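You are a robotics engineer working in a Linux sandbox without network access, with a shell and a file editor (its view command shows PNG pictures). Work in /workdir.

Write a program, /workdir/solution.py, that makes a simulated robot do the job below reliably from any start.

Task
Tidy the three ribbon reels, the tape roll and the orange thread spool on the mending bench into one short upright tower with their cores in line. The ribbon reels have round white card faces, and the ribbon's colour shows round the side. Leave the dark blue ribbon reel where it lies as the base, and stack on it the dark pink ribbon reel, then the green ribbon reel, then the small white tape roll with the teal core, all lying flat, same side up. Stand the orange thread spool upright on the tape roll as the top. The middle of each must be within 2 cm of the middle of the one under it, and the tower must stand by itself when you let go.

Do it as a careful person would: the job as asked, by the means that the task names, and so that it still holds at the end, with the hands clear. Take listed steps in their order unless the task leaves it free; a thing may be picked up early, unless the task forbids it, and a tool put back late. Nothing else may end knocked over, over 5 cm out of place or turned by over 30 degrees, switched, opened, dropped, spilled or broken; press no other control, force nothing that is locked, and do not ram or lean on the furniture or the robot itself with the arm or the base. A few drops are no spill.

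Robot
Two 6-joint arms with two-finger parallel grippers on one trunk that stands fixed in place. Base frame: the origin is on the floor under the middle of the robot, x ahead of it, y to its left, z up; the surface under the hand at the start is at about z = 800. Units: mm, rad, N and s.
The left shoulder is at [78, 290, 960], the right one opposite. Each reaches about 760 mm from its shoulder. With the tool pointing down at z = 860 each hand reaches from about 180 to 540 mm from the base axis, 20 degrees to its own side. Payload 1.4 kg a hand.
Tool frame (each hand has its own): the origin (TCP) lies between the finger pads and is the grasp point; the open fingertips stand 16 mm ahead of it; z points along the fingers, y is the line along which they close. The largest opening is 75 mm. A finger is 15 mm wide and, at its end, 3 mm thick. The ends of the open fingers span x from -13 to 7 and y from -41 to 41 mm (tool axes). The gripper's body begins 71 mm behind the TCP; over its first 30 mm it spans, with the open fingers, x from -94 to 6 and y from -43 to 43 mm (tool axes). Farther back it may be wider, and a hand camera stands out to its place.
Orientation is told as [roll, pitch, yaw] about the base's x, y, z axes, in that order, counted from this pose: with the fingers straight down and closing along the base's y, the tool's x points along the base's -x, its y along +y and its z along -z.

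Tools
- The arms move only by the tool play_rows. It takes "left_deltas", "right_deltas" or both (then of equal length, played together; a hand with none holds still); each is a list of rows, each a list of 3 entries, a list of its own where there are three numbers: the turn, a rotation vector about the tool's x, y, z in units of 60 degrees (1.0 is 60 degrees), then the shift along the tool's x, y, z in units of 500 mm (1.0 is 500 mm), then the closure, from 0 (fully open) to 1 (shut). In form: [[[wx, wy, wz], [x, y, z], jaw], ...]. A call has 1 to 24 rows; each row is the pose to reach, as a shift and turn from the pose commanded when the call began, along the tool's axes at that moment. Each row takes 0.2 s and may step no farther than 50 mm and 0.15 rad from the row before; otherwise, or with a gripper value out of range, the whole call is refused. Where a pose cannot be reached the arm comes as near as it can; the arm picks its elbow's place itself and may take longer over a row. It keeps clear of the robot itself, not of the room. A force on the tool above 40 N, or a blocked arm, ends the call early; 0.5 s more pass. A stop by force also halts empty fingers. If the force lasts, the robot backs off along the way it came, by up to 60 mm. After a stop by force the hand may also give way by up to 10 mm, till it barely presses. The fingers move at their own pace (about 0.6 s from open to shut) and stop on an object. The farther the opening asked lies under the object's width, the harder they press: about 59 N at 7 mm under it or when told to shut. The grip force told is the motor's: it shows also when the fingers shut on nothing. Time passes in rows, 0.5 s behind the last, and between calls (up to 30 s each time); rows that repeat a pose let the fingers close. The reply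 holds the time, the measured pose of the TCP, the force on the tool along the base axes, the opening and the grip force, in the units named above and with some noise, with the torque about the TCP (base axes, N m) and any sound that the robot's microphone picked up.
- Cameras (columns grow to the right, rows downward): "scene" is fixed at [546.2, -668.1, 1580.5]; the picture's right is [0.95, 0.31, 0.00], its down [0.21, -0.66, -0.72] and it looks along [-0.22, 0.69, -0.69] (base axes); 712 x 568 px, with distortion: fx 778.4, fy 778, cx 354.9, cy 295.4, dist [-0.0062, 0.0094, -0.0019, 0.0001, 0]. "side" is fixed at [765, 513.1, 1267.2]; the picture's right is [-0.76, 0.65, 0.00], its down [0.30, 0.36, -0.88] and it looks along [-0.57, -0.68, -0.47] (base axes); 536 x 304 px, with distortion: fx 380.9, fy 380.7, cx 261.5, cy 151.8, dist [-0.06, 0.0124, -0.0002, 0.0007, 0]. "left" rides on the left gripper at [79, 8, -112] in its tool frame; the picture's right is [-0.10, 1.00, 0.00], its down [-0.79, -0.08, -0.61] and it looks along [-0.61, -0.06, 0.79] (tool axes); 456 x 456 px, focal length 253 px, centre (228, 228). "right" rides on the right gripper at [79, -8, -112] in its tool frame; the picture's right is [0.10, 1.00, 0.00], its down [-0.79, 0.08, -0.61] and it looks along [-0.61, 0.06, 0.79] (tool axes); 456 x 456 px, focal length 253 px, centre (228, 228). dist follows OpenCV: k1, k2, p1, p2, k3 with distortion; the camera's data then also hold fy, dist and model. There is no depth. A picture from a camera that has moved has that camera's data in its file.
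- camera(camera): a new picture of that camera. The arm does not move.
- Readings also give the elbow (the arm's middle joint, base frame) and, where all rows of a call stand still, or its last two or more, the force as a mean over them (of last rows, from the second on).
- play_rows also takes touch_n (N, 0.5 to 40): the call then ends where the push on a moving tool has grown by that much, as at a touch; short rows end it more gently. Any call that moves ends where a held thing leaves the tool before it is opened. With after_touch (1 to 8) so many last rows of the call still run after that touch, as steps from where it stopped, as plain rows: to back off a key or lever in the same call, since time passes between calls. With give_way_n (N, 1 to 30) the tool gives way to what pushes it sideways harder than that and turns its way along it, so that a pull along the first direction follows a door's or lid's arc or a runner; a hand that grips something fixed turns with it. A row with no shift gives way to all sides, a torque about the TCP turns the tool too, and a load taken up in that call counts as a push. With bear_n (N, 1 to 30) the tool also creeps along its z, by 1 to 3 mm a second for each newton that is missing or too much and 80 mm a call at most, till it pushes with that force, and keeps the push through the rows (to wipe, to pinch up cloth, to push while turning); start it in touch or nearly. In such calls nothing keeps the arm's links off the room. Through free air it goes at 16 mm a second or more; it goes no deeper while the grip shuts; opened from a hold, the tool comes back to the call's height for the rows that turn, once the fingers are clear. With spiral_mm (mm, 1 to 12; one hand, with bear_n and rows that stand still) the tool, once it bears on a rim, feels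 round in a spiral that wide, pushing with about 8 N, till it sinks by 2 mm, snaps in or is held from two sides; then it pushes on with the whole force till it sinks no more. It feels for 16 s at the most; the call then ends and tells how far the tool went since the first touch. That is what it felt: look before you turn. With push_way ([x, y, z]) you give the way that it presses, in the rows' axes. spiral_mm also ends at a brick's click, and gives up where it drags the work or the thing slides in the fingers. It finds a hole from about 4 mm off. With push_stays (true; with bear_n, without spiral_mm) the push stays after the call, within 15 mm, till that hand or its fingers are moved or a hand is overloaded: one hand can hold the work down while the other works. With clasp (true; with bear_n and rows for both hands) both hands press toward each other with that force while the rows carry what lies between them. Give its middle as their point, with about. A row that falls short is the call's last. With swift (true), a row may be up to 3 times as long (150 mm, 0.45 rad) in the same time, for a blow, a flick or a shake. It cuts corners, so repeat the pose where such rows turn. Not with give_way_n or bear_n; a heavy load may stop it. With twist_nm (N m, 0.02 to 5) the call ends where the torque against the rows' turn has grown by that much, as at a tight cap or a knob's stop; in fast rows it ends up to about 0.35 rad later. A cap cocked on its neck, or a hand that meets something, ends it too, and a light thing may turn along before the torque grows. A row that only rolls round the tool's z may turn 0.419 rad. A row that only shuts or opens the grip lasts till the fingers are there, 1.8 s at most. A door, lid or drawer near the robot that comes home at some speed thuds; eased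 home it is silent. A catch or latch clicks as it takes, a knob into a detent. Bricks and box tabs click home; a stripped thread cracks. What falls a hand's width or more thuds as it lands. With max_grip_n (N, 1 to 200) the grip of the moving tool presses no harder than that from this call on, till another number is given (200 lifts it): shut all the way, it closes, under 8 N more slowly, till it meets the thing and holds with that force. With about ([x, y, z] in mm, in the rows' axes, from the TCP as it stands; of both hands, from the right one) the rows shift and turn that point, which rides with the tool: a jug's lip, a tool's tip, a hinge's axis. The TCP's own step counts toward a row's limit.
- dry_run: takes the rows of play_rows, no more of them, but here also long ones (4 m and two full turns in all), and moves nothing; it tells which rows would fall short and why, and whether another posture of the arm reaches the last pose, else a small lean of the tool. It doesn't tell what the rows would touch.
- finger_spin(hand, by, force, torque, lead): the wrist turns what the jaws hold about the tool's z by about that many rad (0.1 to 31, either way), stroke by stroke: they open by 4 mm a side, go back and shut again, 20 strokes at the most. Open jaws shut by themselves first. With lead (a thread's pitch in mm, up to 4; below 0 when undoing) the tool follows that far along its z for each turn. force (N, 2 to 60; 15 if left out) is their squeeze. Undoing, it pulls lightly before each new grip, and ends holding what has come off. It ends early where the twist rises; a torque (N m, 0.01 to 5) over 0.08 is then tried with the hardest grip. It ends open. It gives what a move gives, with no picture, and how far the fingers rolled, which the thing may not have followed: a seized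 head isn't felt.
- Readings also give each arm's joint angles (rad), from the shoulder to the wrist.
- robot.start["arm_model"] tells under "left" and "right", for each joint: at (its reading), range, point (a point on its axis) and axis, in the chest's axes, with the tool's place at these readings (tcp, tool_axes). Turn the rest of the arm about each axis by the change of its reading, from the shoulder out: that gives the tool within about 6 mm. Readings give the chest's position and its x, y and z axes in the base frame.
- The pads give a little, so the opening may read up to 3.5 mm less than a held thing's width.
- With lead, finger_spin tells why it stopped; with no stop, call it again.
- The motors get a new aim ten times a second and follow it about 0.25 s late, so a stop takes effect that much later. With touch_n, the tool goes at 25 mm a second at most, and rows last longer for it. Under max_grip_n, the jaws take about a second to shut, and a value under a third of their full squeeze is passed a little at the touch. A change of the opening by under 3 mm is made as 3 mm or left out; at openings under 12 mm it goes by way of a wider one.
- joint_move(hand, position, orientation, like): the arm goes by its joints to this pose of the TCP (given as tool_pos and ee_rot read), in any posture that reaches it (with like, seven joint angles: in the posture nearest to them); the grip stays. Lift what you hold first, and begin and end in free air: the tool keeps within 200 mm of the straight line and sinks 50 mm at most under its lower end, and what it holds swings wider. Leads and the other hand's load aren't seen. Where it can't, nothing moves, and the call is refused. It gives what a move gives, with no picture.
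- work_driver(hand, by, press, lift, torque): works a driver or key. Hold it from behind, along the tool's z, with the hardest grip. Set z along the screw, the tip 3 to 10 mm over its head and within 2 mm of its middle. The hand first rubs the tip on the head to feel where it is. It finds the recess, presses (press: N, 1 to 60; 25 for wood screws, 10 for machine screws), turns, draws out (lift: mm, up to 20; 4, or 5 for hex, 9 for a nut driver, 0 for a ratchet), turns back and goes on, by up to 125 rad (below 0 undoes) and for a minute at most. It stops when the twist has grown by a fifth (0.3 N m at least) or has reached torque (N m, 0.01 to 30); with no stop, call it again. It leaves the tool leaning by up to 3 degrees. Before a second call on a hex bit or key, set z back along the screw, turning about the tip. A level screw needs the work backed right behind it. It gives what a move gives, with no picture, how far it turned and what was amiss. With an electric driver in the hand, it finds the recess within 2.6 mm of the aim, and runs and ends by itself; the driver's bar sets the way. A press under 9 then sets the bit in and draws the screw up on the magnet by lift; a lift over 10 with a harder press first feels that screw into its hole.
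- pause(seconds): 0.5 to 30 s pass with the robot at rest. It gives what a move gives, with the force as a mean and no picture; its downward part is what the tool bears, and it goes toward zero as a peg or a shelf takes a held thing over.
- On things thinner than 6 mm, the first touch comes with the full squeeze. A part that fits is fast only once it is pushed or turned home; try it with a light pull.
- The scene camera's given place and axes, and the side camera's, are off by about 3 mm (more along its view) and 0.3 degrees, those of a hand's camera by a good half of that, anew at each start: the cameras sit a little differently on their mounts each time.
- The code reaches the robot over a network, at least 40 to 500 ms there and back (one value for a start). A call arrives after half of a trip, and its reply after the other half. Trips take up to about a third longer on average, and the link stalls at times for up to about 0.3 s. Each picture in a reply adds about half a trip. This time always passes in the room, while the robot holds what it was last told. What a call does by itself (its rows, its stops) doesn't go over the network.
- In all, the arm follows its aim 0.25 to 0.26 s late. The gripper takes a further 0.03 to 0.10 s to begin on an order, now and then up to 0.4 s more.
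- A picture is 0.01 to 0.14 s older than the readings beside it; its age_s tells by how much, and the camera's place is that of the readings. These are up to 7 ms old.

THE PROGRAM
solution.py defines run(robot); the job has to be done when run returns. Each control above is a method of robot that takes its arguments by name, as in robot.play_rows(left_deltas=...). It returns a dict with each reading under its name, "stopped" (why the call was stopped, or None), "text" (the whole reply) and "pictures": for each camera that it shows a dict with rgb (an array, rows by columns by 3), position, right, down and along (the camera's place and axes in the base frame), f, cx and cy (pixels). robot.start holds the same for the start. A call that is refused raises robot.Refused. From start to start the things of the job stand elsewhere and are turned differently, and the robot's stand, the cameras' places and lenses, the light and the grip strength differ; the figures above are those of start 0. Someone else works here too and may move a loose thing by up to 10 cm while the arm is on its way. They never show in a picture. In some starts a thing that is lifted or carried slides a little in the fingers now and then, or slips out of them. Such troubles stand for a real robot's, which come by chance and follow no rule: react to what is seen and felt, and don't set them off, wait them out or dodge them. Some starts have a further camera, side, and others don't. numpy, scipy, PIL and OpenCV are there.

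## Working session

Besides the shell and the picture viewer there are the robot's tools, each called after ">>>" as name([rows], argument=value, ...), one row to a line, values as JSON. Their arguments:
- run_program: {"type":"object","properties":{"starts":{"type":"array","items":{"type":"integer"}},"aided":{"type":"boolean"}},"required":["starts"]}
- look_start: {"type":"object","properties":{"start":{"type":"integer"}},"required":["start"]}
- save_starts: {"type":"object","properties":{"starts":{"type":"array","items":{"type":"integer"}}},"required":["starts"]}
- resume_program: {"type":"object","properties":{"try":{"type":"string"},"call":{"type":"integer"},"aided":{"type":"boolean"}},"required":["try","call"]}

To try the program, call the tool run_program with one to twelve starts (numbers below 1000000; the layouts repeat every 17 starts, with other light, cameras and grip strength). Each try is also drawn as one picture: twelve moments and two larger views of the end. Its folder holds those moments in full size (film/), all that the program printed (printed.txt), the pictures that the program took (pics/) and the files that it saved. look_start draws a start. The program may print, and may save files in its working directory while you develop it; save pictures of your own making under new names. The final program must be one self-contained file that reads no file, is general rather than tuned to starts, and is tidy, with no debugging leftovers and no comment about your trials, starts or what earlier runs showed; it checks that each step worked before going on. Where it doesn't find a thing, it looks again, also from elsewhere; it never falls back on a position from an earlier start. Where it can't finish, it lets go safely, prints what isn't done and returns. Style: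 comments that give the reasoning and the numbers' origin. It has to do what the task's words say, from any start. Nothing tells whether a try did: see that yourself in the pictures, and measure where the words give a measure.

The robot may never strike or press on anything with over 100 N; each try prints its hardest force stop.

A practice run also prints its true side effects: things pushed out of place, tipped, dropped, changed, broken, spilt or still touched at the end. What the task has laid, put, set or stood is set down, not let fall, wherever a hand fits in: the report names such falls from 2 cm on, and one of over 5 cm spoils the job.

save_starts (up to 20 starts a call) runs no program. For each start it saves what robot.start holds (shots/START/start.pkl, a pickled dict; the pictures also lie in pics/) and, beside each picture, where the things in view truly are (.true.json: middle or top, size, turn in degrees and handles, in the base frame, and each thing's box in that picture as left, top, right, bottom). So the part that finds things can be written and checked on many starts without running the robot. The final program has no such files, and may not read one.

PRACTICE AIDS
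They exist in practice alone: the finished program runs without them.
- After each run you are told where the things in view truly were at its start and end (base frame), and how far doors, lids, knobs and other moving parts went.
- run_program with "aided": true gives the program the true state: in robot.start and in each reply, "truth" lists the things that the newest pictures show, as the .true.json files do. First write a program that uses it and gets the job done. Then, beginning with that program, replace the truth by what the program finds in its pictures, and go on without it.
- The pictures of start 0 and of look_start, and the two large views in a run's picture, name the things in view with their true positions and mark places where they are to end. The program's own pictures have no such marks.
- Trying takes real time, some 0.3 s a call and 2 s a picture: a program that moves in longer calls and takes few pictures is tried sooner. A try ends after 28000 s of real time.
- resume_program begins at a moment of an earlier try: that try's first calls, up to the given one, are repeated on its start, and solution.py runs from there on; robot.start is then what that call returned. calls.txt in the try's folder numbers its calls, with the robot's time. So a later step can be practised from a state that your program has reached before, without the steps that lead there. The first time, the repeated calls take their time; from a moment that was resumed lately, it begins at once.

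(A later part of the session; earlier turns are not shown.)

```bash
cd /workdir && cat p2_arm.py p3_world.py
```

```text
# ---------------------------------------------------------------- the hand's shape

FULL_OPENING = 75.0
FINGERS_DOWN = np.diag([-1.0, 1.0, -1.0])
# Sections through a finger, triangulated from hand pictures at two openings:
# tool z, the x of the edge far from the camera, thickness. The near edge is straight.
FINGER_SECTIONS = np.array([(16, -6, 3.5), (10, -12, 4.5), (-2, -21, 6), (-18, -35, 10),
                            (-32, -51, 16), (-44, -66, 21), (-59, -94, 25), (-68, -94, 25)])
FINGER_NEAR_EDGE = 6.5
# The finger's outline as the hand camera sees it, from the pad's far edge over the
# tip to the back: tool x, distance out from the pad, tool z.
FINGER_OUTLINE = np.array([(-27.9, 0, -9.8), (-21.1, 0, -1.8), (-13.5, 0, 5.6), (-10.1, 0, 9.9),
                           (-5.8, 0, 13.2), (-1.0, 0, 15.5), (5.4, 0.2, 16.0), (5.4, 3.0, 16.0),
                           (6.3, 4.4, 8.4), (6.4, 5.2, 3.3), (6.3, 6.6, -4.9), (6.5, 8.6, -12.9),
                           (6.6, 11.0, -20.2), (6.5, 16.0, -32.5), (6.5, 20.9, -43.2)])
DARK = ((1.0, 0.0, 0.0), -1)


def hand_turn(yaw, tilt):
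    """The tool's axes with the fingers leaning out from the vertical toward yaw, closing level."""
    return turn(yaw * UP) @ turn([0.0, -tilt, 0.0]) @ FINGERS_DOWN


def approach_frame(axes):
    """Columns: ahead, across the fingers, and upward between them."""
    ahead = unit(np.cross(axes[:, 1], UP))
    return np.column_stack([ahead, axes[:, 1], np.cross(ahead, axes[:, 1])])


def finger_points(opening, side):
    return np.array([(x, side * (opening / 2 + y), z) for z, far, thick in FINGER_SECTIONS
                     for x in np.linspace(far, FINGER_NEAR_EDGE, 2 + int(-far / 16)) for y in (0, thick)])


def hand_points(opening, camera):
    """Points on the surface of the fingers, gripper, wrist motor and camera, in tool axes."""
    body = [(x, y, z) for x in np.linspace(-94, 6, 6) for y in np.linspace(-50, 50, 6) for z in (-71, -101)]
    motor = [(x, y, z) for x in (-80, -120) for y in (-35, 0, 35) for z in (-134, -200)]
    housing = camera + [6, 0, -8] + 18 * np.vstack([ring(8), ring(8)[:, ::-1], ring(8)[:, [0, 2, 1]]])
    stalk = np.linspace([-10, 0, -140], camera, 7)
    return np.vstack([finger_points(opening, -1), finger_points(opening, 1), body, motor, housing, stalk])


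class HandView(View):
    """A hand camera's picture, part of which the hand itself takes up."""

    by_hand = True

    def __init__(self, picture, place, axes, opening, camera, camera_axes):
        super().__init__(picture, place + axes @ camera, axes @ camera_axes)
        self.place, self.across, self.opening = place, axes[:, 1], opening
        fingers = np.zeros(self.rgb.shape[:2], np.uint8)
        for side in (-1, 1):
            corners = self.project(place + finger_points(opening, side) @ axes.T)
            cv2.fillConvexPoly(fingers, cv2.convexHull(np.round(corners).astype(np.int32)), 1)
        self.fingers = cv2.dilate(fingers, np.ones((5, 5), np.uint8))
        # The rack that drives the fingers crosses the picture from this row on.
        self.rack = self.project(place + axes @ [FINGER_NEAR_EDGE, 0, -55])[1]

    def shows(self, points, others=()):
        column, row = np.clip(self.project(points), 0, np.array(self.fingers.shape[::-1]) - 1).astype(int).T
        # The camera sits between the fingers, so they hide nothing that lies between them.
        outside = np.abs((points - self.place) @ self.across) > self.opening / 2 + 1
        return super().shows(points, others) & (row <= self.rack) & ~(outside & (self.fingers[row, column] > 0))


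# ---------------------------------------------------------------- one arm

class Halted(Exception):
    """A move ended early: the hand met something or lost what it held."""


class Arm:
    """Moves one hand in true poses, as far as its camera has shown the readings' error."""

    # How far each joint stays behind its aim before friction lets it follow (rad),
    # from comparing readings with commands.
    PLAY = np.array([3.5, 9.5, 8.5, 7.0, 2.5, 5.0]) * 1e-3
    # The elbow keeps this much bend, as near the stretched arm the hand goes astray.
    LEAST_BEND, MOST_BEND = 0.34, 2.6
    # The wrist's pitch joint meets its stop at 1.78 rad between forearm and hand.
    MOST_PITCH = 1.72

    def __init__(self, robot, hand):
        self.robot, self.hand = robot, hand
        start = robot.start
        model = start["arm_model"][hand]
        at, axis = np.array(model["point"]), np.array(model["axis"])
        wrist = at[6] + axis[6] * ((at[5] - at[6]) @ axis[6])
        self.base = np.array(start["chest position"]) + [at[0, 0], at[0, 1], at[1, 2]]
        self.shoulder_out = apart(at[0], at[1])
        self.upper, self.fore, self.link = np.linalg.norm(
            np.diff([at[1], at[3], at[4], wrist], axis=0), axis=1)
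        self.wrist = np.array(model["tool_axes"]) @ (wrist - model["tcp"])
        self.side = np.sign(self.base[1])

        self.shift, self.skew = np.zeros(3), np.eye(3)
        self.take(start)
        self.aim = self.reading
        self.jaw = 0.0
        self.parked = False
        # Poses at which a grip or a set-down has failed.
        self.shunned = []
        picture = start["pictures"].get(hand) or self.picture()
        place, axes = self.reading
        self.camera = axes.T @ (picture["position"] - place)
        self.camera_axes = axes.T @ np.column_stack([picture[k] for k in ("right", "down", "along")])
        self.calibrated = self.calibrate(picture)

    # ---- readings

    def take(self, reply):
        self.reading = (np.array(reply[self.hand + "_tool_pos"]),
                        Rotation.from_euler("xyz", reply[self.hand + "_ee_rot"]).as_matrix() @ FINGERS_DOWN)
        self.opening = reply[self.hand + "_grip_width"]

    @property
    def place(self):
        return self.reading[0] + self.shift

    @property
    def axes(self):
        return self.reading[1] @ self.skew

    def correct(self, seen, truly):
        """Learn the readings' error from how the hand camera has seen a body."""
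        level = turn(swing(seen.axis, truly.axis))
        self.shift = truly.foot - level @ (seen.foot - self.place) - self.reading[0]
        self.skew = self.reading[1].T @ level @ self.axes

    def to_tool(self, body):
        return Body(body.shape, self.axes.T @ (body.foot - self.place), self.axes.T @ body.axis)

    def from_tool(self, body):
        return Body(body.shape, self.place + self.axes @ body.foot, self.axes @ body.axis)

    # ---- kinematics: a swivel, three pitch joints, then a sideways and a rolling wrist joint

    def joints(self, place, axes):
        """Joint angles for a pose, or as near as allowed, and the stretch left (mm); negative if out of reach."""
        wrist = place + axes @ self.wrist - self.base
        swivel = np.arctan2(wrist[1], wrist[0])
        pitch, sideways, roll = Rotation.from_matrix(
            turn(-swivel * UP) @ axes @ FINGERS_DOWN).as_euler("YXZ")
        out = np.hypot(wrist[0], wrist[1]) + self.link * np.sin(pitch) - self.shoulder_out
        high = wrist[2] + self.link * np.cos(pitch)
        span = np.hypot(out, high)
        cosine = (span ** 2 - self.upper ** 2 - self.fore ** 2) / (2 * self.upper * self.fore)
        bend = np.arccos(np.clip(cosine, -1, np.cos(0.9 * self.LEAST_BEND)))
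        lift = np.arctan2(high, out) + np.arctan2(self.fore * np.sin(bend),
                                                  self.upper + self.fore * np.cos(bend))
        flex = lift - bend + pitch + np.pi / 2
        spare = (self.upper + self.fore) * np.cos(self.LEAST_BEND / 2) - span
        if bend > self.MOST_BEND or flex > self.MOST_PITCH or abs(roll) > 1.9:
            spare = min(spare, -1.0)
        return np.array([swivel, lift, bend, flex, sideways, roll]), spare

    def pose(self, joints):
        swivel, lift, bend, flex, sideways, roll = joints
        slopes = lift - np.array([0.0, bend, bend + flex])
        lengths = np.array([self.upper, self.fore, self.link])
        wrist = turn(swivel * UP) @ [self.shoulder_out + lengths @ np.cos(slopes), 0, lengths @ np.sin(slopes)]
        axes = turn(swivel * UP) @ Rotation.from_euler(
            "YXZ", [-slopes[2] - np.pi / 2, sideways, roll]).as_matrix() @ FINGERS_DOWN
        return self.base + wrist - axes @ self.wrist, axes

    def as_read(self, place, axes):
        return place - self.shift, axes @ self.skew.T

    def spare(self, place, axes):
        return self.joints(*self.as_read(place, axes))[1]

    def bearing(self, place):
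        return np.arctan2(place[1] - self.base[1], place[0] - self.base[0])

    # ---- moving

    def play(self, aims, **options):
        """Send aims as rows, each relative to the aim that stood when its call began."""
        aims = [aim for pair in zip([self.aim] + aims, aims) for aim in steps_to(*pair, 45.0, 0.14)]
        for first in range(0, len(aims), 24):
            place, axes = self.aim
            batch = aims[first:first + 24]
            rows = [[(turn_vector(axes.T @ r) / np.radians(60)).tolist(),
                     (axes.T @ (p - place) / 500).tolist(), self.jaw] for p, r in batch]
            reply = self.robot.play_rows(**{self.hand + "_deltas": rows}, **options)
            self.take(reply)
            self.aim = self.reading if reply["stopped"] else batch[-1]
            if reply["stopped"]:
                raise Halted(reply["stopped"])

    def follow(self, path, step):
        """Go through true poses in straight lines, at most step mm a row, aiming past the friction."""
        self.parked = False
        poses = [self.reading]
        for pose in path:
            # Even a tiny move takes a few rows: joints that reverse at a jerk overshoot.
            poses += steps_to(poses[-1], self.as_read(*pose), step, 0.09, 4 // len(path))
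        angles = np.array([self.joints(*pose)[0] for pose in poses])
        lag = self.joints(*self.aim)[0] - angles[0]
        # Friction grows with reach, so a joint that trails beyond its usual play keeps that lead
        # through a short move; but no more than twice the play, so a blocked hand does not push hard.
        lead = np.clip(lag, -2 * self.PLAY, 2 * self.PLAY) * (len(path) == 1)
        aims = []
        for before, now in zip(angles, angles[1:]):
            lag = np.clip(lag + 5 * (now - before), np.minimum(lead, -self.PLAY), np.maximum(lead, self.PLAY))
            aims.append(self.pose(now + lag))
        self.play(aims + aims[-1:])

    def go(self, place, axes):
        self.follow([(place, axes)], 6.0)

    def miss(self, place):
        """How far the hand is beyond place: ahead, across the fingers and upward."""
        return (self.place - place) @ approach_frame(self.axes)

    def settle(self, place, axes, leeway):
        """Tell whether the hand is within leeway of place; if not, mend only what is off.

        Each needless reversal of a joint would add an error of its own.
        """
        miss = self.miss(place)
        if np.all(np.abs(miss) <= leeway):
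            return True
        near_enough = angle_between(axes, self.axes) < 0.025 and self.spare(place, self.axes) > 0
        mend = miss * (np.abs(miss) > 0.6 * np.asarray(leeway))
        self.go(self.place - approach_frame(self.axes) @ mend, self.axes if near_enough else axes)
        return False

    def set_jaws(self, opening, **options):
        self.jaw = float(1 - opening / FULL_OPENING)
        self.play([self.aim] * 4, **options)

    def renew_aim(self):
        """In free air: command an outright pose, as after a stop the aim is known only roughly."""
        place, axes = self.reading
        angles = Rotation.from_matrix(axes @ FINGERS_DOWN).as_euler("xyz")
        try:
            self.take(self.robot.joint_move(hand=self.hand, position=place.tolist(), orientation=angles.tolist()))
            self.aim = (place, axes)
        except self.robot.Refused:
            pass

    # ---- the hand's camera

    def picture(self):
        return self.robot.camera(camera=self.hand)["pictures"][self.hand]

    def calibrate(self, picture):
        """Find where the camera truly sits from the fingers' outlines; tell whether they were clear."""
        starts, ends = FINGER_OUTLINE[:-1], FINGER_OUTLINE[1:]
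        points = np.vstack([starts + (ends - starts) * part for part in (0.2, 0.4, 0.6, 0.8)])
        points = points + [0, self.opening / 2, 0]
        directions = np.tile(ends - starts, (4, 1))
        sides = np.repeat([1, -1], len(points))[:, None]
        points, directions = (np.vstack([a, a * [1, -1, 1]]) for a in (points, directions))
        view = View(picture, self.camera.copy(), self.camera_axes)
        for reach in (8.0, 6.0, 4.0, 3.0, 2.0, 2.0):
            pixels = view.project(points)
            normals = (view.project(points + 0.01 * directions) - pixels)[:, ::-1] * [1, -1] * sides
            normals /= np.linalg.norm(normals, axis=1, keepdims=True)
            offsets, contrasts = edge_offsets(view, pixels, normals, DARK, reach)
            slopes, step = -pixel_gradients(view, points, normals), np.zeros(3)
            for _ in range(4):
                weights = (contrasts > 0.2) / (1 + ((offsets - slopes @ step) / (0.5 * reach)) ** 2) ** 2
                step = np.linalg.solve(slopes.T * weights @ slopes + 0.1 * np.eye(3), slopes.T @ (weights * offsets))
            view.eye += step
        if np.mean((np.abs(offsets) < 1.0) & (contrasts > 0.2)) < 0.7:
            return False
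        self.camera = view.eye
        return True

    def look(self):
        picture = self.picture()
        if not self.calibrated and self.jaw < 0.5:
            self.calibrated = self.calibrate(picture)
        return HandView(picture, self.place, self.axes, self.opening, self.camera, self.camera_axes)

# ---------------------------------------------------------------- what lies where

# The part of the bench that is searched: all that the two arms can reach.
BENCH_MIDDLE, BENCH_SPAN = np.array([510.0, 0.0, BENCH_Z]), (300.0, 440.0)
# A true outline has three quarters of its points or more on edges, a chance one under 0.6.
GOOD_SUPPORT = 0.65
# Directions of the ribbons' hues against their own white faces.
RIBBON_HUES = {"blue reel": unit(np.array([-0.2, 1.0])), "pink reel": np.array([1.0, 0.0]),
               "green reel": unit(np.array([-0.6, -1.0]))}
# The task allows 20 mm between the middles; the rest is kept for the error of measuring.
IN_LINE = 13.0


def is_real(view, found, others=()):
    """Whether a fitted outline is well supported and has the thing's colours."""
    body = found.body
    if found.support < GOOD_SUPPORT or found.count < (20 if body.shape is TAPE else 28):
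        return False
    if body.shape is SPOOL:
        colours = side_colours(view, body, others)[0]
        return len(colours) > 0 and hue(np.median(colours, axis=0)) @ [1, -1] > 0.8
    white = face_colour(view, body, 0.78 * body.shape.radius, others)
    if white is None or hue(white) @ [1, -1] > 0.4:
        return False
    core = face_colour(view, body, 0.25 * body.shape.radius, others)
    return body.shape is REEL or (core is not None and hue(core, white)[0] < -0.15)


def ribbon_votes(view, body, others=()):
    """How much a reel looks like each of the three; about 0.4 for the right one in a clear view."""
    colours, area = side_colours(view, body, others)
    if body.shape is not REEL or not len(colours):
        return np.zeros(len(REELS))
    white = face_colour(view, body, 0.78 * REEL.radius, others)
    # A covered face leaves the lamp's usual warm white to compare with.
    tint = hue(np.median(colours, axis=0), np.array([186.0, 180.0, 170.0]) if white is None else white)
    return np.array([tint @ RIBBON_HUES[name] for name in REELS]) * min(1.0, area / 80)


def ribbon_name(view, body, others):
    """The reel whose ribbon a body shows, or None where that is not clear."""
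    votes = ribbon_votes(view, body, others)
    return REELS[int(np.argmax(votes))] if votes.max() > 0.2 else None


def locate(view, body, others, span, slack, lean, ribbon=None):
    """The best fit of a body that is expected within span of where it is given.

    Reels on one another look alike but for their colour; with ribbon, only that one counts.
    """
    guesses = [body._replace(foot=body.foot + shift) for shift in likely_shifts(view, body, others, span, 3)]
    fits = [fit(view, guess, slack, lean, others, 3.0) for guess in [body] + guesses]
    fits = [found for found in fits if apart(found.body.foot, body.foot) < 1.5 * span
            and (ribbon not in REELS or ribbon_name(view, found.body, others) == ribbon)]
    return max(fits, key=lambda found: found.count * found.support, default=Fit(body, 0.0, 0))


def camera_doubt(view):
    """Slack and lean for a thing on a known level: a hand camera is unsure of height and vertical."""
    return ((15, 15, 8), 0.06) if view.by_hand else ((10, 10, 0.3), 0.003)


def sightings(view, shape, level, centre, span, others):
    """Upright things of a shape on a level, within span (x, y) of centre."""
    bodies = []
    for foot in likely_places(view, shape, level, centre, span, 6):
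        found = fit(view, Body(shape, foot, UP), *camera_doubt(view), others)
        if is_real(view, found, others) and all(apart(found.body.foot, b.foot) > shape.radius for b in bodies):
            bodies.append(found.body)
    return bodies


def standing_on(level, body):
    return Body(body.shape, np.r_[body.foot[:2], level], UP)


def rests_on(upper, lower):
    return (upper.foot[2] > lower.foot[2] + 5
            and apart(middle(upper), middle(lower)) < upper.shape.radius + lower.shape.radius - 4)


def clash(a, b):
    """Whether two bodies would have to be partly in the same place."""
    return (apart(middle(a), middle(b)) < 0.7 * (a.shape.radius + b.shape.radius)
            and abs(middle(a)[2] - middle(b)[2]) < 0.4 * (a.shape.height + b.shape.height))


def is_wood(view, points):
    """Wood is much redder than it is blue (0.6 and more); the cream sewing machine is not (under 0.35)."""
    seen = view.shows(points.reshape(-1, 3)).reshape(points.shape[:2])
    return seen & (hue(view.sample(view.project(points))) @ [1, -1] > 0.48)


def bare_bench_end(view):
    """How far ahead bare wood is seen in front of the sewing machine, which spans the middle."""
    xs, ys = np.arange(400.0, 900.0, 2.0), np.arange(-140.0, 141.0, 10.0)
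    wood = is_wood(view, np.stack(np.meshgrid(xs, ys, [BENCH_Z]), axis=-1)[:, :, 0])
    wood = cv2.erode(wood.astype(np.uint8), np.ones((1, 3), np.uint8)) > 0
    ends = []
    for line in wood:
        bare = xs[line]
        # Wood that shows again after a gap as deep as the machine lies behind it.
        breaks = np.flatnonzero(np.diff(bare) > 150)
        if len(bare):
            ends.append(bare[breaks[0]] if len(breaks) else bare[-1])
    return float(np.percentile(ends, 60)) if len(ends) > 8 else 0.0


class Bench:
    """Where the things are that no hand holds, in the frame of the first fixed camera."""

    def __init__(self, views):
        self.at = {}
        ends = [bare_bench_end(view) for view in views]
        # Nothing tall stands nearer than this x: the sewing machine's front. The first view
        # shares its error with the things' places; another counts where it sees farther.
        self.wall = max([ends[0] - 3] + [end - 15 for end in ends[1:]])

    def others(self, *names):
        return [body for name, body in self.at.items() if name not in names]

    def pile(self, name):
        """A thing and all that it rests on, from the top down."""
        under = [other for other, body in self.at.items() if rests_on(self.at[name], body)]
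        return [name] + sorted(under, key=lambda other: -self.at[other].foot[2])

    def uppermost(self, name):
        """The highest thing that rests on a thing, or the thing itself."""
        return max((other for other in self.at if name in self.pile(other)),
                   key=lambda other: self.at[other].foot[2])

    def tower(self):
        """The part of the tower that stands as it should, from the base up."""
        names, level = [], BENCH_Z
        for name in ORDER:
            body = self.at.get(name)
            if body is None or not is_upright(body) or abs(body.foot[2] - level) > 4:
                break
            if names and apart(body.foot, self.at[names[-1]].foot) > IN_LINE:
                break
            names.append(name)
            level += body.shape.height
        return names

    def foreseen(self, name):
        """What will be there when a thing's turn comes: the tower under it, its place, the later things."""
        index, bodies = ORDER.index(name), []
        foot = np.r_[self.at[ORDER[0]].foot[:2], BENCH_Z]
        for member in ORDER[:index + 1]:
            bodies.append(Body(SHAPES[member], foot, UP))
            foot = top(bodies[-1])
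        return bodies[:-1], bodies[-1], self.others(*ORDER[:index + 1])

    def free_spots(self, shape):
        """Places for a thing on the open bench, which begins 400 mm before the sewing machine."""
        spots = [Body(shape, np.array([x, y, BENCH_Z]), UP)
                 for x in np.arange(self.wall - 300, min(self.wall - 70, 600), 45) for y in np.arange(-150, 200, 50)]
        return [spot for spot in spots if room(spot.foot[None], self.others(), np.inf) > shape.radius + 35]

    # ---- keeping up with the pictures

    def stays(self, view, name):
        """Whether a picture shows a thing where it is believed to be."""
        body, others = self.at[name], self.others(name)
        slack, lean = camera_doubt(view)
        # Two cameras disagree by up to 12 mm, and an arm's readings add as much.
        found = locate(view, body, others, 16 if view.by_hand else 10, slack,
                       lean if is_upright(body) else 0.08, name if view.by_hand else None)
        return is_real(view, found, others)

    def survey(self, views, names):
        """Check the named things against the views and search for those that are gone; return the unseen."""
        lost, looked = list(names), []
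        for view in views:
            looked.append(view)
            for name in [name for name in lost if name in self.at]:
                if name in lost and self.uppermost(name) == name and self.stays(view, name):
                    lost = [other for other in lost if other not in self.pile(name)]
            if not lost:
                break
        for search in (self.search_piles, self.search_tops, self.search_bench):
            if lost:
                found = search(looked, lost)
                self.at.update(found)
                lost = [name for name in lost if name not in found]
        self.wall = max([self.wall] + [body.foot[0] + body.shape.radius + 5 for body in self.others()])
        return lost

    def search_piles(self, views, lost):
        """A pile that has been moved as a whole."""
        for name in lost:
            if name not in self.at or self.uppermost(name) != name or len(self.pile(name)) < 2:
                continue
            pile = self.pile(name)
            upper, others = self.at[name], self.others(*pile)
            for view in views:
                for body in sightings(view, upper.shape, upper.foot[2], upper.foot, (130, 130), others):
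                    moved = [self.at[member]._replace(foot=self.at[member].foot + (body.foot - upper.foot) * [1, 1, 0])
                             for member in pile]
                    found = locate(view, moved[-1], others + moved[:-1], 6, *camera_doubt(view), pile[-1])
                    if found.support >= GOOD_SUPPORT and found.count >= 15:
                        return dict(zip(pile, moved))
        return {}

    def search_tops(self, views, lost):
        """A thing that has come to lie flat on another."""
        for name, under in permutations(ORDER, 2):
            if name not in lost or under not in self.at or not is_upright(self.at[under]):
                continue
            lower, others = self.at[under], self.others(name)
            if self.uppermost(under) not in (under, name):
                continue
            for view in views:
                for body in sightings(view, SHAPES[name], top(lower)[2], lower.foot, [lower.shape.radius] * 2, others):
                    body = standing_on(top(lower)[2], body)
                    found = locate(view, lower, self.others(name, under) + [body], 10, *camera_doubt(view), under)
                    if (found.support >= GOOD_SUPPORT and found.count >= 15
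                            and (name not in REELS or ribbon_name(view, body, others) == name)):
                        return {member: self.at[member] for member in self.pile(under)} | {name: body}
        return {}

    def search_bench(self, views, lost):
        """Things that stand on the bench itself; the small ones first, as they may hide a ribbon."""
        found = {}
        for shape in (SPOOL, TAPE, REEL):
            names = [name for name in lost if SHAPES[name] is shape]
            known = self.others(*lost) + list(found.values())
            entries = []
            for view in views if names else ():
                bodies = [body for body in sightings(view, shape, BENCH_Z, BENCH_MIDDLE, BENCH_SPAN, known)
                          if not any(clash(body, other) for other in known)]
                for body in bodies:
                    votes = ribbon_votes(view, body, known + [other for other in bodies if other is not body])
                    same = [entry for entry in entries if apart(entry[0].foot, body.foot) < shape.radius + 15]
                    if same:
                        same[0][1] += votes
                    else:
                        entries.append([standing_on(BENCH_Z, body), votes])

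            def suits(name, entry):
                return -0.3 if entry is None else entry[1][REELS.index(name)] if name in REELS else 0.0

            best = max(permutations(entries + [None] * len(names), len(names)),
                       key=lambda choice: sum(map(suits, names, choice)))
            found.update({name: entry[0] for name, entry in zip(names, best) if entry})
        return found
```

```bash
cd /workdir && cat p4_plan.py
```

```text
# ---------------------------------------------------------------- choosing grips and ways

# ahead: how far in front of the TCP the thing's core crosses the fingers. tips: height of the
# fingertips over the thing's underside. opening: the jaws before and after the grip. leeway: how
# far off in depth and height the hand may shut. A reel is held by its upper rim, which then lies at
# the TCP; the low tape roll only reaches the fingers' ends; the spool is held just above its middle.
# The second choices, nearer the fingertips, are for things far away or close to the sewing machine.
Grip = namedtuple("Grip", "ahead tips opening leeway cost")
GRIPS = {REEL: (Grip(2.0, 4.5, FULL_OPENING, 3.2, 0), Grip(10.0, 4.5, FULL_OPENING, 2.5, 8)),
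         TAPE: (Grip(11.0, 2.5, 62.0, 2.2, 0),),
         SPOOL: (Grip(0.0, 16.0, 56.0, 4.5, 0), Grip(8.0, 20.0, 46.0, 2.8, 6))}
# Firm for things of a few grams, yet gentle on card.
GRIP_FORCE = 12.0
# Heights over the final pose from which the hand first looks before a grip and a set-down.
LOOK_HEIGHT, OFFER_HEIGHT = 65.0, 35.0
# The hand leans outward: that lengthens its reach, keeps the gripper's body off the sewing
# machine and shows the camera the ribbon. Beyond 55 degrees the camera would touch the bench.
TILTS = np.radians(np.arange(10, 56, 5))
# A spool that has fallen over is taken from above, so that the hand is nearly level once it stands.
RIGHTING_TILTS = np.radians(np.arange(50, 91, 5))
# The least room that the hand must have beside everything that it is not to touch.
LEAST_ROOM = 4.0
# A second transfer is worth it where the direct one leaves only about 6 mm of room.
RELAY_COST = 14.0

# A hold is the thing as it sits in the fingers: a body in tool axes.
# A stance is the hand's turn about the thing's core, and how much farther out it leans than the hold asks.
Stance = namedtuple("Stance", "cost yaw lean")
Plan = namedtuple("Plan", "cost arm grip hold stance")


def planned_hold(shape, grip, tilt):
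    axes = hand_turn(0.0, tilt)
    tip_drop = -(axes @ [FINGER_NEAR_EDGE, 0, FINGER_SECTIONS[0, 0]])[2]
    foot = grip.ahead * axes[:, 2] * [1, 1, 0] - (grip.tips + tip_drop) * UP
    return Body(shape, axes.T @ foot, axes.T @ UP)


def hand_pose(hold, body, yaw, lean, height=0.0):
    """The hand's pose at which the hold coincides with body, or a pose that much higher on the way in."""
    axes = (turn(swing(UP, body.axis)) @ turn(yaw * UP) @ turn([0.0, -lean, 0.0])
            @ turn(swing(FINGERS_DOWN @ hold.axis, UP)) @ FINGERS_DOWN)
    return raised(body.foot - axes @ hold.foot, axes, height), axes


def reachable_pose(arm, hold, body, stance, height=0.0):
    """As hand_pose, leaning out by a few degrees more where the arm turns out to be too short."""
    for extra in np.radians(np.arange(6)):
        pose = hand_pose(hold, body, stance.yaw, stance.lean + extra, height)
        if arm.spare(*pose) >= 0:
            break
    return pose


def raised(place, axes, height):
    """Up, and a little back, since the reach shrinks with height."""
    return place + approach_frame(axes) @ [-0.35 * height, 0, height]


def room(points, obstacles, wall):
    """Least distance from points to the obstacles and the sewing machine."""
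    # The machine's bed is 46 mm high; above it only knobs come within 10 mm of its front.
    least = np.min(wall + 10 * (points[:, 2] > BENCH_Z + 55) - points[:, 0])
    for body in obstacles:
        centre, (radius, half) = middle(body), extent(body)
        aside = np.linalg.norm(points[:, :2] - centre[:2], axis=1) - radius
        above = points[:, 2] - centre[2] - half
        gaps = np.hypot(np.maximum(aside, 0), np.maximum(above, 0)) + np.minimum(np.maximum(aside, above), 0)
        least = min(least, gaps.min())
    return least


def hidden_share(body, eyes, obstacles):
    """The largest share of a body's rims that the obstacles hide from any of the eyes."""
    if not obstacles:
        return 0.0
    rim = body.shape.radius * ring(12) @ turn(swing(UP, body.axis)).T
    points = np.vstack([body.foot + rim, top(body) + rim])
    return max(np.any([behind(other, hull(other.shape), eye, points, 3.0) for other in obstacles], axis=0).mean()
               for eye in eyes)


def best_stance(arm, hold, opening, body, height, obstacles, wall, lean=0.0):
    """The best turn of the hand about a body's core for coming down on it; None if there is none."""
    hand = hand_points(opening, arm.camera)
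    bearing = arm.bearing(body.foot)
    best = None
    for yaw in bearing + np.radians(sorted(range(-90, 91, 10) if is_upright(body) else range(-180, 180, 10), key=abs)):
        place, axes = hand_pose(hold, body, yaw, lean)
        cost = 3 * np.linalg.norm(swing(turn(bearing * UP)[:, 1], axes[:, 1])) ** 2
        if (best and cost >= best.cost) or abs(axes[2, 1]) > 0.5:
            continue
        points = hand @ axes.T
        stops = np.linspace(place, raised(place, axes, height), 4)
        spare = min(arm.spare(stop, axes) for stop in stops[[0, -1]])
        if spare < 0 or place[2] + points[:, 2].min() < BENCH_Z + 1:
            continue
        body_over_bench = place[2] + points[hand[:, 2] < -40, 2].min() - BENCH_Z
        gap = min(body_over_bench, room(np.vstack(stops[:, None] + points), obstacles, wall))
        hidden = hidden_share(body, stops + axes @ arm.camera, obstacles)
        if gap < LEAST_ROOM or hidden > 0.5:
            continue
        cost += max(0, 22 - gap) ** 2 / 20 + max(0, 22 - spare) ** 2 / 40 + 40 * hidden ** 2
        cost += 10 * sum(np.linalg.norm(place - p) < 25 and angle_between(axes, r) < 0.3 for p, r in arm.shunned)
        if best is None or cost < best.cost:
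            best = Stance(cost, yaw, lean)
    return best


def stances(arms, body, height, obstacles, wall, tilts=None):
    """The best stance for every arm, grip and tilt that has one."""
    if tilts is None:
        tilts = TILTS if body.axis[2] > 0.7 else RIGHTING_TILTS
    found = {(arm, grip, tilt): best_stance(arm, planned_hold(body.shape, grip, tilt), grip.opening,
                                            body, height, obstacles, wall)
             for arm in arms for grip in GRIPS[body.shape] for tilt in tilts}
    return {key: stance for key, stance in found.items() if stance}


def best_plan(shape, picks, places):
    """The cheapest hold that suits both ends. The thing stays level in it; being round, it may be turned."""
    return min((Plan(stance.cost + places[arm, grip, tilt].cost + grip.cost + 12 * (tilt - np.radians(25)) ** 2,
                     arm, grip, planned_hold(shape, grip, tilt), stance)
                for (arm, grip, tilt), stance in picks.items() if (arm, grip, tilt) in places),
               key=lambda plan: plan.cost, default=None)


def grip_cost(arms, body, obstacles, wall):
    return min((stance.cost + grip.cost for (_, grip, _), stance
                in stances(arms, body, LOOK_HEIGHT, obstacles, wall).items()), default=np.inf)


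def next_move(arms, bench):
    """The thing to take next, and whether it may go straight onto the tower."""
    tower = bench.tower()
    wanted = ORDER[len(tower)]
    for name in tower[-1:] + [wanted]:
        if bench.uppermost(name) != name:
            return bench.uppermost(name), bench.uppermost(name) == wanted
    # The growing tower may hem a later thing in: that is moved into the open while it can be.
    for name in [name for name in ORDER[max(len(tower), 1):] if name in bench.at]:
        body = bench.at[name]
        if len(bench.pile(name)) > 1:
            continue
        under, _, later = bench.foreseen(name)
        cost = grip_cost(arms, body, under + later, bench.wall)
        bearable = 8 + (grip_cost(arms, body, under[:1], bench.wall) if cost > 8 else 0)
        if cost <= bearable:
            continue
        neighbours = sorted((other for other in bench.at if other not in (name, ORDER[0])),
                            key=lambda other: apart(bench.at[other].foot, body.foot))
        for count in range(len(neighbours) + 1):
            if grip_cost(arms, body, bench.others(name, *neighbours[:count]), bench.wall) <= bearable:
                first = bench.uppermost(neighbours[0] if count else name)
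                return first, first == wanted
    return wanted, bool(tower)


def plan_move(arms, bench, name, may_stack):
    """How to take a thing, and the spot on the bench where it must be set down first, if any."""
    body = bench.at[name]
    beside = bench.others(*(bench.pile(name) if is_upright(body) else [name]))
    picks = stances(arms, body, LOOK_HEIGHT, beside, bench.wall)
    under, target, later = bench.foreseen(name)
    places = stances(arms, target, OFFER_HEIGHT, later, bench.wall, np.union1d(TILTS, RIGHTING_TILTS))
    direct = best_plan(body.shape, picks, places) if may_stack else None
    best = (direct.cost, direct, None) if direct else (np.inf, None, None)
    # A relay can do no better than the easiest grip and the easiest set-down.
    least = RELAY_COST + sum(min((stance.cost + key[1].cost for key, stance in ends.items()), default=np.inf)
                             for ends in (picks, places))
    for spot in sorted(bench.free_spots(body.shape), key=lambda spot: apart(spot.foot, body.foot)):
        if best[0] <= least + 4:
            break
        stops = stances(arms, spot, LOOK_HEIGHT, bench.others(name) + under, bench.wall)
        first, second = best_plan(body.shape, picks, stops), best_plan(body.shape, stops, places)
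        if first and second and RELAY_COST + first.cost + second.cost < best[0]:
            best = (RELAY_COST + first.cost + second.cost, first, spot)
    return best[1:]


def way(arm, goal, goal_axes, load, obstacles, wall):
    """Poses from where the hand is to goal, rising only as far as needed to pass over things.

    load is what the hand holds, in tool axes, or None. A load is carried low, so that it takes
    no harm should it slip; the empty hand stays above anything that may be put in its way.
    """
    start, start_axes = arm.place, arm.axes
    points = hand_points(arm.opening, arm.camera)
    floor, margin = (20.0, 20.0) if load else (SPOOL.height + 10, 25.0)
    if load:
        rim = load.shape.radius * ring(16) @ turn(swing(UP, load.axis)).T
        points = np.vstack([points, load.foot, load.foot + rim, top(load) + rim])
    places, turns = map(np.array, zip((start, start_axes), *steps_to((start, start_axes), (goal, goal_axes), 15, 0.08)))
    for place, axes in zip(places, turns):
        offsets = points @ axes.T
        lowest = BENCH_Z + floor - offsets[:, 2].min()
        place[2] = lowest if load else max(place[2], lowest)
        for body in obstacles:
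            centre, (radius, half) = middle(body), extent(body)
            over = np.linalg.norm((place + offsets - centre)[:, :2], axis=1) < radius + margin
            if over.any():
                place[2] = max(place[2], centre[2] + half + margin - offsets[over, 2].min())
    places[[0, -1], 2] = np.maximum(places[[0, -1], 2], [start[2], goal[2]])
    # Climb and sink at 45 degrees at most, so that the trailing arm cuts no corner.
    steps_between = np.abs(np.subtract.outer(range(len(places)), range(len(places))))
    places[:, 2] = np.max(places[:, 2] - 15 * steps_between, axis=1)
    for place, axes in zip(places, turns):
        inward = unit((arm.base - place) * [1, 1, 0])
        while apart(place, arm.base) > 350 and min(arm.spare(place, axes),
                                                   room(place + points @ axes.T, [], wall)) < 0:
            place += 3 * inward
    return list(zip(places, turns)) + [(goal, goal_axes)]
```

```bash
cd /workdir && cat p5_task.py
```

```text
# ---------------------------------------------------------------- the job

class Setback(Exception):
    """A step did not work out; the job looks at the bench again and goes on from what it sees."""


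def note(*words):
    print(*[np.round(w, 1) if isinstance(w, (np.ndarray, float)) else w for w in words])


@contextmanager
def shunning(arm, pose):
    """Remember a pose at which a step fails, so that the next plan prefers another."""
    try:
        yield
    except (Setback, Halted):
        arm.shunned.append(pose)
        raise


class Load:
    """A thing in the fingers."""

    def __init__(self, arm, name, grip, hold, source, spot):
        self.arm, self.name, self.grip, self.hold, self.source = arm, name, grip, hold, source
        # Where on the bench it is to be set down; None where it goes onto the tower.
        self.spot = spot
        self.setbacks = 0

    @property
    def body(self):
        return self.arm.from_tool(self.hold)

    @property
    def is_held(self):
        return self.arm.opening > 1.5 * self.hold.shape.radius


class Job:
    # Four transfers take eight steps; the rest is for relays and for mending what goes wrong.
    MOST_STEPS = 24

    def __init__(self, robot):
        self.robot = robot
        self.arms = [Arm(robot, hand) for hand in ("left", "right")]
        self.cameras = [name for name in ("scene", "side") if name in robot.start["pictures"]]
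        self.bench = Bench([View(robot.start["pictures"][name]) for name in self.cameras])
        self.load = None

    # ---- getting about

    def travel(self, arm, goal, axes):
        hold = self.load.hold if self.load and self.load.arm is arm else None
        arm.follow(way(arm, goal, axes, hold, self.bench.others(), self.bench.wall), 18.0 if hold else 30.0)

    def rise(self, arm, height):
        arm.go(raised(arm.place, arm.axes, height), arm.axes)

    def park(self, *arms):
        """Beside the work and above everything, out of the other arm's and the cameras' way."""
        for arm in arms:
            if not arm.parked:
                place = np.array([290.0, 440.0 * arm.side, BENCH_Z + 170])
                self.travel(arm, place, hand_turn(arm.bearing(place), np.radians(10)))
                arm.renew_aim()
                arm.parked = True

    def clear_for(self, arm):
        self.park(*(other for other in self.arms if other is not arm))

    # ---- looking

    def fixed_views(self):
        for name in self.cameras:
            yield View(self.robot.camera(camera=name)["pictures"][name])

    def survey(self, names):
        """Make sure of where things are, looking from ever more places; return those not seen."""
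        lost = self.bench.survey(self.fixed_views(), names)
        if lost and not all(arm.parked for arm in self.arms):
            note("  hidden", lost)
            self.park(*self.arms)
            lost = self.bench.survey(self.fixed_views(), lost)
        for x, y in LOOKOUTS:
            if lost:
                note("  lookout", x, y, lost)
                arm = self.arms[y < 0]
                self.clear_for(arm)
                self.travel(arm, np.array([x, y, BENCH_Z + 150]), hand_turn(0.0, np.radians(10)))
                lost = self.bench.survey([arm.look()], lost)
        note("survey", {n[:5]: np.round(b.foot).astype(int).tolist() for n, b in self.bench.at.items()}, lost)
        return lost

    def glance(self, view, *but):
        """Look whether anything has been moved meanwhile. What the arm hides is taken to have stayed."""
        before = dict(self.bench.at)
        tower = self.bench.tower()
        names = [name for name in before if name not in but and (name not in tower or len(tower) == 1)]
        self.bench.survey(chain([view], self.fixed_views()), names)
        return [name for name in names if apart(before[name].foot, self.bench.at[name].foot) > 20]

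    def neighbours(self, name):
        return self.bench.others(name) + ([self.load.body] if self.load else [])

    def see(self, arm, view, name, first=False):
        """Fit a resting thing in a hand picture and correct the arm's pose by it."""
        body, others = self.bench.at[name], self.neighbours(name)
        stacked = len(self.bench.pile(name)) > 1
        doubt = (24, (15, 15, 5 if stacked else 15), 0.06) if first else (8, 4.0, 0.003)
        found = locate(view, body, others, *doubt, name if stacked else None)
        note("  see", name, "off", found.body.foot - body.foot, "lean", np.degrees(swing(found.body.axis, body.axis)), "sup", round(found.support * 100), found.count)
        if found.support < GOOD_SUPPORT or found.count < 20 or (stacked and abs(found.body.foot[2] - body.foot[2]) > 13):
            raise Setback(f"the {name} is not where it was")
        truly = ribbon_name(view, found.body, others)
        if truly not in (None, name) and truly in self.bench.at:
            # The close view knows better than the fixed cameras did.
            self.bench.at[name], self.bench.at[truly] = self.bench.at[truly], body
            raise Setback(f"what was taken for the {name} is the {truly}")
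        arm.correct(found.body, body)

    def see_load(self, just_gripped=False):
        """Take a picture and look whether the held thing has slid or turned in the fingers.

        White on white leaves a fit loose, so each freer explanation has to be clearly better.
        """
        load, arm = self.load, self.load.arm
        if not load.is_held:
            raise Setback(f"the {load.name} is not in the fingers")
        view, guess, others = arm.look(), load.body, self.bench.others()
        kept = fit(view, guess, 2.0 if just_gripped else 0.05, 0.002, others, 2.0)
        best = kept
        for lean, pivots, gain in ((0.002, [0], 0.12), (0.2, [-0.35, 0, 0.35], 0.17)):
            if best.support > 0.8:
                break
            guesses = []
            for pivot, slide, creep in product(pivots, (0, 7, 14), (-5, 0, 5)):
                axis = turn(pivot * arm.axes[:, 1]) @ guess.axis
                centre = middle(guess) + approach_frame(arm.axes) @ [creep, 0, -slide]
                guesses.append(Body(guess.shape, centre - axis * guess.shape.height / 2, axis))
            found = max((fit(view, body, 5.0, lean, others, 4.0) for body in guesses), key=lambda f: f.support)
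            if found.support > max(best.support + gain, GOOD_SUPPORT):
                best = found
        note("  held off", best.body.foot - guess.foot, "lean", np.degrees(swing(best.body.axis, UP)), "sup", round(kept.support * 100), round(best.support * 100), best.count, "w", arm.opening)
        if best is not kept or just_gripped:
            load.hold = arm.to_tool(best.body)
        return view

    def measure(self, view, name, span):
        """Note where a stacked thing stands, from a hand picture whose pose is known; tell whether it showed."""
        body = self.bench.at[name]
        found = locate(view, body, self.neighbours(name), span, (8, 8, 1.5), 0.01, name)
        note("  measure", name, found.body.foot - body.foot, "sup", round(found.support * 100), found.count)
        if found.support < GOOD_SUPPORT or found.count < 20:
            return False
        self.bench.at[name] = standing_on(body.foot[2], found.body)
        return True

    # ---- picking up

    def fetch(self):
        """Pick up the next thing of the tower, or whatever lies in the way."""
        name, may_stack = next_move(self.arms, self.bench)
        plan, spot = plan_move(self.arms, self.bench, name, may_stack)
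        if plan is None:
            raise Setback(f"no hand can bring the {name} to its place")
        arm, grip, body = plan.arm, plan.grip, self.bench.at[name]
        note("PLAN", name, arm.hand, "cost", float(plan.cost), "tilt", np.degrees(np.arccos(-plan.hold.axis[2])), "grip", grip.ahead, "spot", spot and spot.foot)
        self.clear_for(arm)
        arm.shift[:2] /= 2
        arm.jaw = 1 - grip.opening / FULL_OPENING
        pose = partial(reachable_pose, arm, plan.hold, body, plan.stance)
        with shunning(arm, pose()):
            self.travel(arm, *pose(LOOK_HEIGHT))
            view = arm.look()
            self.see(arm, view, name, first=True)
            for moved in self.glance(view, name):
                raise Setback(f"the {moved} has been moved")
            # Line up with the fingertips just over the thing, where a sideways step still harms nothing.
            self.steer(arm, name, partial(pose, 2 * extent(body)[1] - grip.tips + 12), (4.0, 1.3, 6.0))
            self.steer(arm, name, pose, (grip.leeway, 3.0, grip.leeway))

        # The fingers will push the thing to the middle between them.
        hold = arm.to_tool(self.bench.at.pop(name))
        hold.foot[1] -= middle(hold)[1]
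        self.load = Load(arm, name, grip, hold, body, spot)
        arm.set_jaws(0.0, max_grip_n=GRIP_FORCE)
        self.rise(arm, 25.0)
        self.glance(self.see_load(just_gripped=True))

    def steer(self, arm, name, pose, leeway):
        """Bring the hand to pose() by what its camera shows of a resting thing."""
        arm.go(*pose())
        for tries_left in range(5, -1, -1):
            self.see(arm, self.see_load() if self.load else arm.look(), name)
            note("   miss", arm.miss(pose()[0]))
            # Friction may make the hand hunt round its goal; the leeway has a margin of half again.
            if arm.settle(*pose(), np.multiply(leeway, 1.0 if tries_left > 2 else 1.5)):
                return
        raise Setback(f"the hand did not get into place at the {name}")

    # ---- setting down

    def stance_at(self, target, leave_out, most_lean):
        """A stance for setting the load down; let go while leaning a little, it settles by itself."""
        load = self.load
        for lean in sorted(np.radians(np.arange(-most_lean, most_lean + 1, 4)), key=abs):
            stance = best_stance(load.arm, load.hold, load.grip.opening, target, OFFER_HEIGHT,
                                 self.bench.others(*leave_out), self.bench.wall, lean)
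            if stance:
                return stance
        return None

    def offer(self, target, stance, height):
        """The hand's pose with the load's lowest edge that high over target."""
        load = self.load
        axes = reachable_pose(load.arm, load.hold, target, stance, height)[1]
        dip = target.shape.radius * np.hypot(*(axes @ load.hold.axis)[:2])
        return reachable_pose(load.arm, load.hold, target._replace(foot=target.foot + dip * UP), stance, height)

    def deliver(self):
        """Stand the held thing on the tower if that is its turn and can be done, else on the bench."""
        load, tower = self.load, self.bench.tower()
        if (load.spot is None and load.setbacks < 3 and tower and ORDER[len(tower)] == load.name
                and self.bench.uppermost(tower[-1]) == tower[-1]):
            stance = self.stance_at(self.tower_top(), tower, 4)
            if stance:
                with shunning(load.arm, self.offer(self.tower_top(), stance, 0.0)):
                    return self.stack(tower, stance)
        near = (load.spot or load.source).foot
        spots = sorted(self.bench.free_spots(load.hold.shape), key=lambda spot: apart(spot.foot, near))
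        # A spool topples from 30 degrees on, and sooner as it rocks; the flat things cannot.
        for most_lean, spot in product((4, 12) if load.hold.shape is SPOOL else (4, 32), spots):
            stance = self.stance_at(spot, (), most_lean)
            if stance:
                return self.set_aside(spot, stance)
        raise Setback(f"there is no place for the {load.name}")

    def tower_top(self):
        return Body(self.load.hold.shape, top(self.bench.at[self.bench.tower()[-1]]), UP)

    def stack(self, tower, stance):
        arm, name = self.load.arm, self.load.name
        # The highest reel shows the most edges, and its ribbon tells it from the others.
        mark = [member for member in tower if member in REELS][-1]
        arm.shift[:2] /= 2
        self.travel(arm, *self.offer(self.tower_top(), stance, OFFER_HEIGHT))
        view = self.see_load()
        self.see(arm, view, mark, first=True)
        if tower[-1] != mark and not (self.measure(view, tower[-1], 12) and self.bench.tower() == tower):
            raise Setback(f"the {tower[-1]} is not where it was")
        # Line up while still clear of the tower: a sideways step in touch would drag it along.
        target = self.tower_top()
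        self.steer(arm, mark, partial(self.offer, target, stance, 12.0), (2.5, 2.0, 5.0))
        self.set_down(target, stance, 0.0)
        if not self.measure(arm.look(), name, 14):
            raise Setback(f"the {name} is not where it was put")

    def set_aside(self, spot, stance):
        self.travel(self.load.arm, *self.offer(spot, stance, 20.0))
        self.see_load()
        # Nothing shows the bench's height here, so the soft arm aims a little below it.
        self.set_down(spot, stance, 2.0)

    def set_down(self, target, stance, press):
        load, arm = self.load, self.load.arm
        pose = partial(self.offer, target._replace(foot=target.foot - press * UP), stance, 0.0)
        arm.go(*pose())
        self.see_load()
        for _ in range(2):
            note("   down", arm.miss(pose()[0]))
            gap = arm.miss(pose()[0])[2] - press
            if gap > 2.5:
                arm.go(arm.place - gap * UP, arm.axes)
        self.bench.at[load.name] = standing_on(target.foot[2], load.body)
        arm.set_jaws(load.grip.opening)
        self.load = None
        self.rise(arm, target.shape.height + 15)

    # ---- the whole

    def regroup(self):
        """After a setback: get clear of the things, and drop the belief in a load that is gone."""
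        load = self.load
        if load and load.is_held:
            load.setbacks += 1
            self.rise(load.arm, 15.0)
            names = [name for name in ORDER if name != load.name]
            if self.bench.survey(chain([load.arm.look()], self.fixed_views()), names):
                load.setbacks += 1
            return
        self.load = None
        for arm in self.arms:
            if not arm.parked:
                self.rise(arm, 45.0)
        self.park(*self.arms)

    def build(self):
        """Work until the tower is seen standing with both hands away; return what is not done."""
        for arm in self.arms:
            arm.renew_aim()
        unsure, shaken = list(ORDER), False
        for _ in range(self.MOST_STEPS):
            try:
                if shaken:
                    self.regroup()
                    shaken = False
                if self.load:
                    self.deliver()
                    continue
                if self.bench.tower() == ORDER:
                    self.park(*self.arms)
                    unsure = list(ORDER)
                tower = self.bench.tower()
                lost = self.survey(unsure or [name for name in ORDER if name not in tower])
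                unsure = []
                for name in lost:
                    self.bench.at.pop(name, None)
                if self.bench.tower() == ORDER:
                    self.park(*self.arms)
                    return []
                if ORDER[len(self.bench.tower())] in lost:
                    break
                self.fetch()
            except (Setback, Halted, self.robot.Refused) as trouble:
                print("Setback:", trouble)
                unsure, shaken = list(ORDER), True
        return ORDER[len(self.bench.tower()):]


LOOKOUTS = ((380.0, 120.0), (380.0, -120.0), (260.0, 130.0), (260.0, -130.0), (480.0, 200.0), (480.0, -200.0))


def run(robot):
    undone = Job(robot).build()
    print("Not done: " + ", ".join(undone) + " not in the tower." if undone else "The tower stands.")
```

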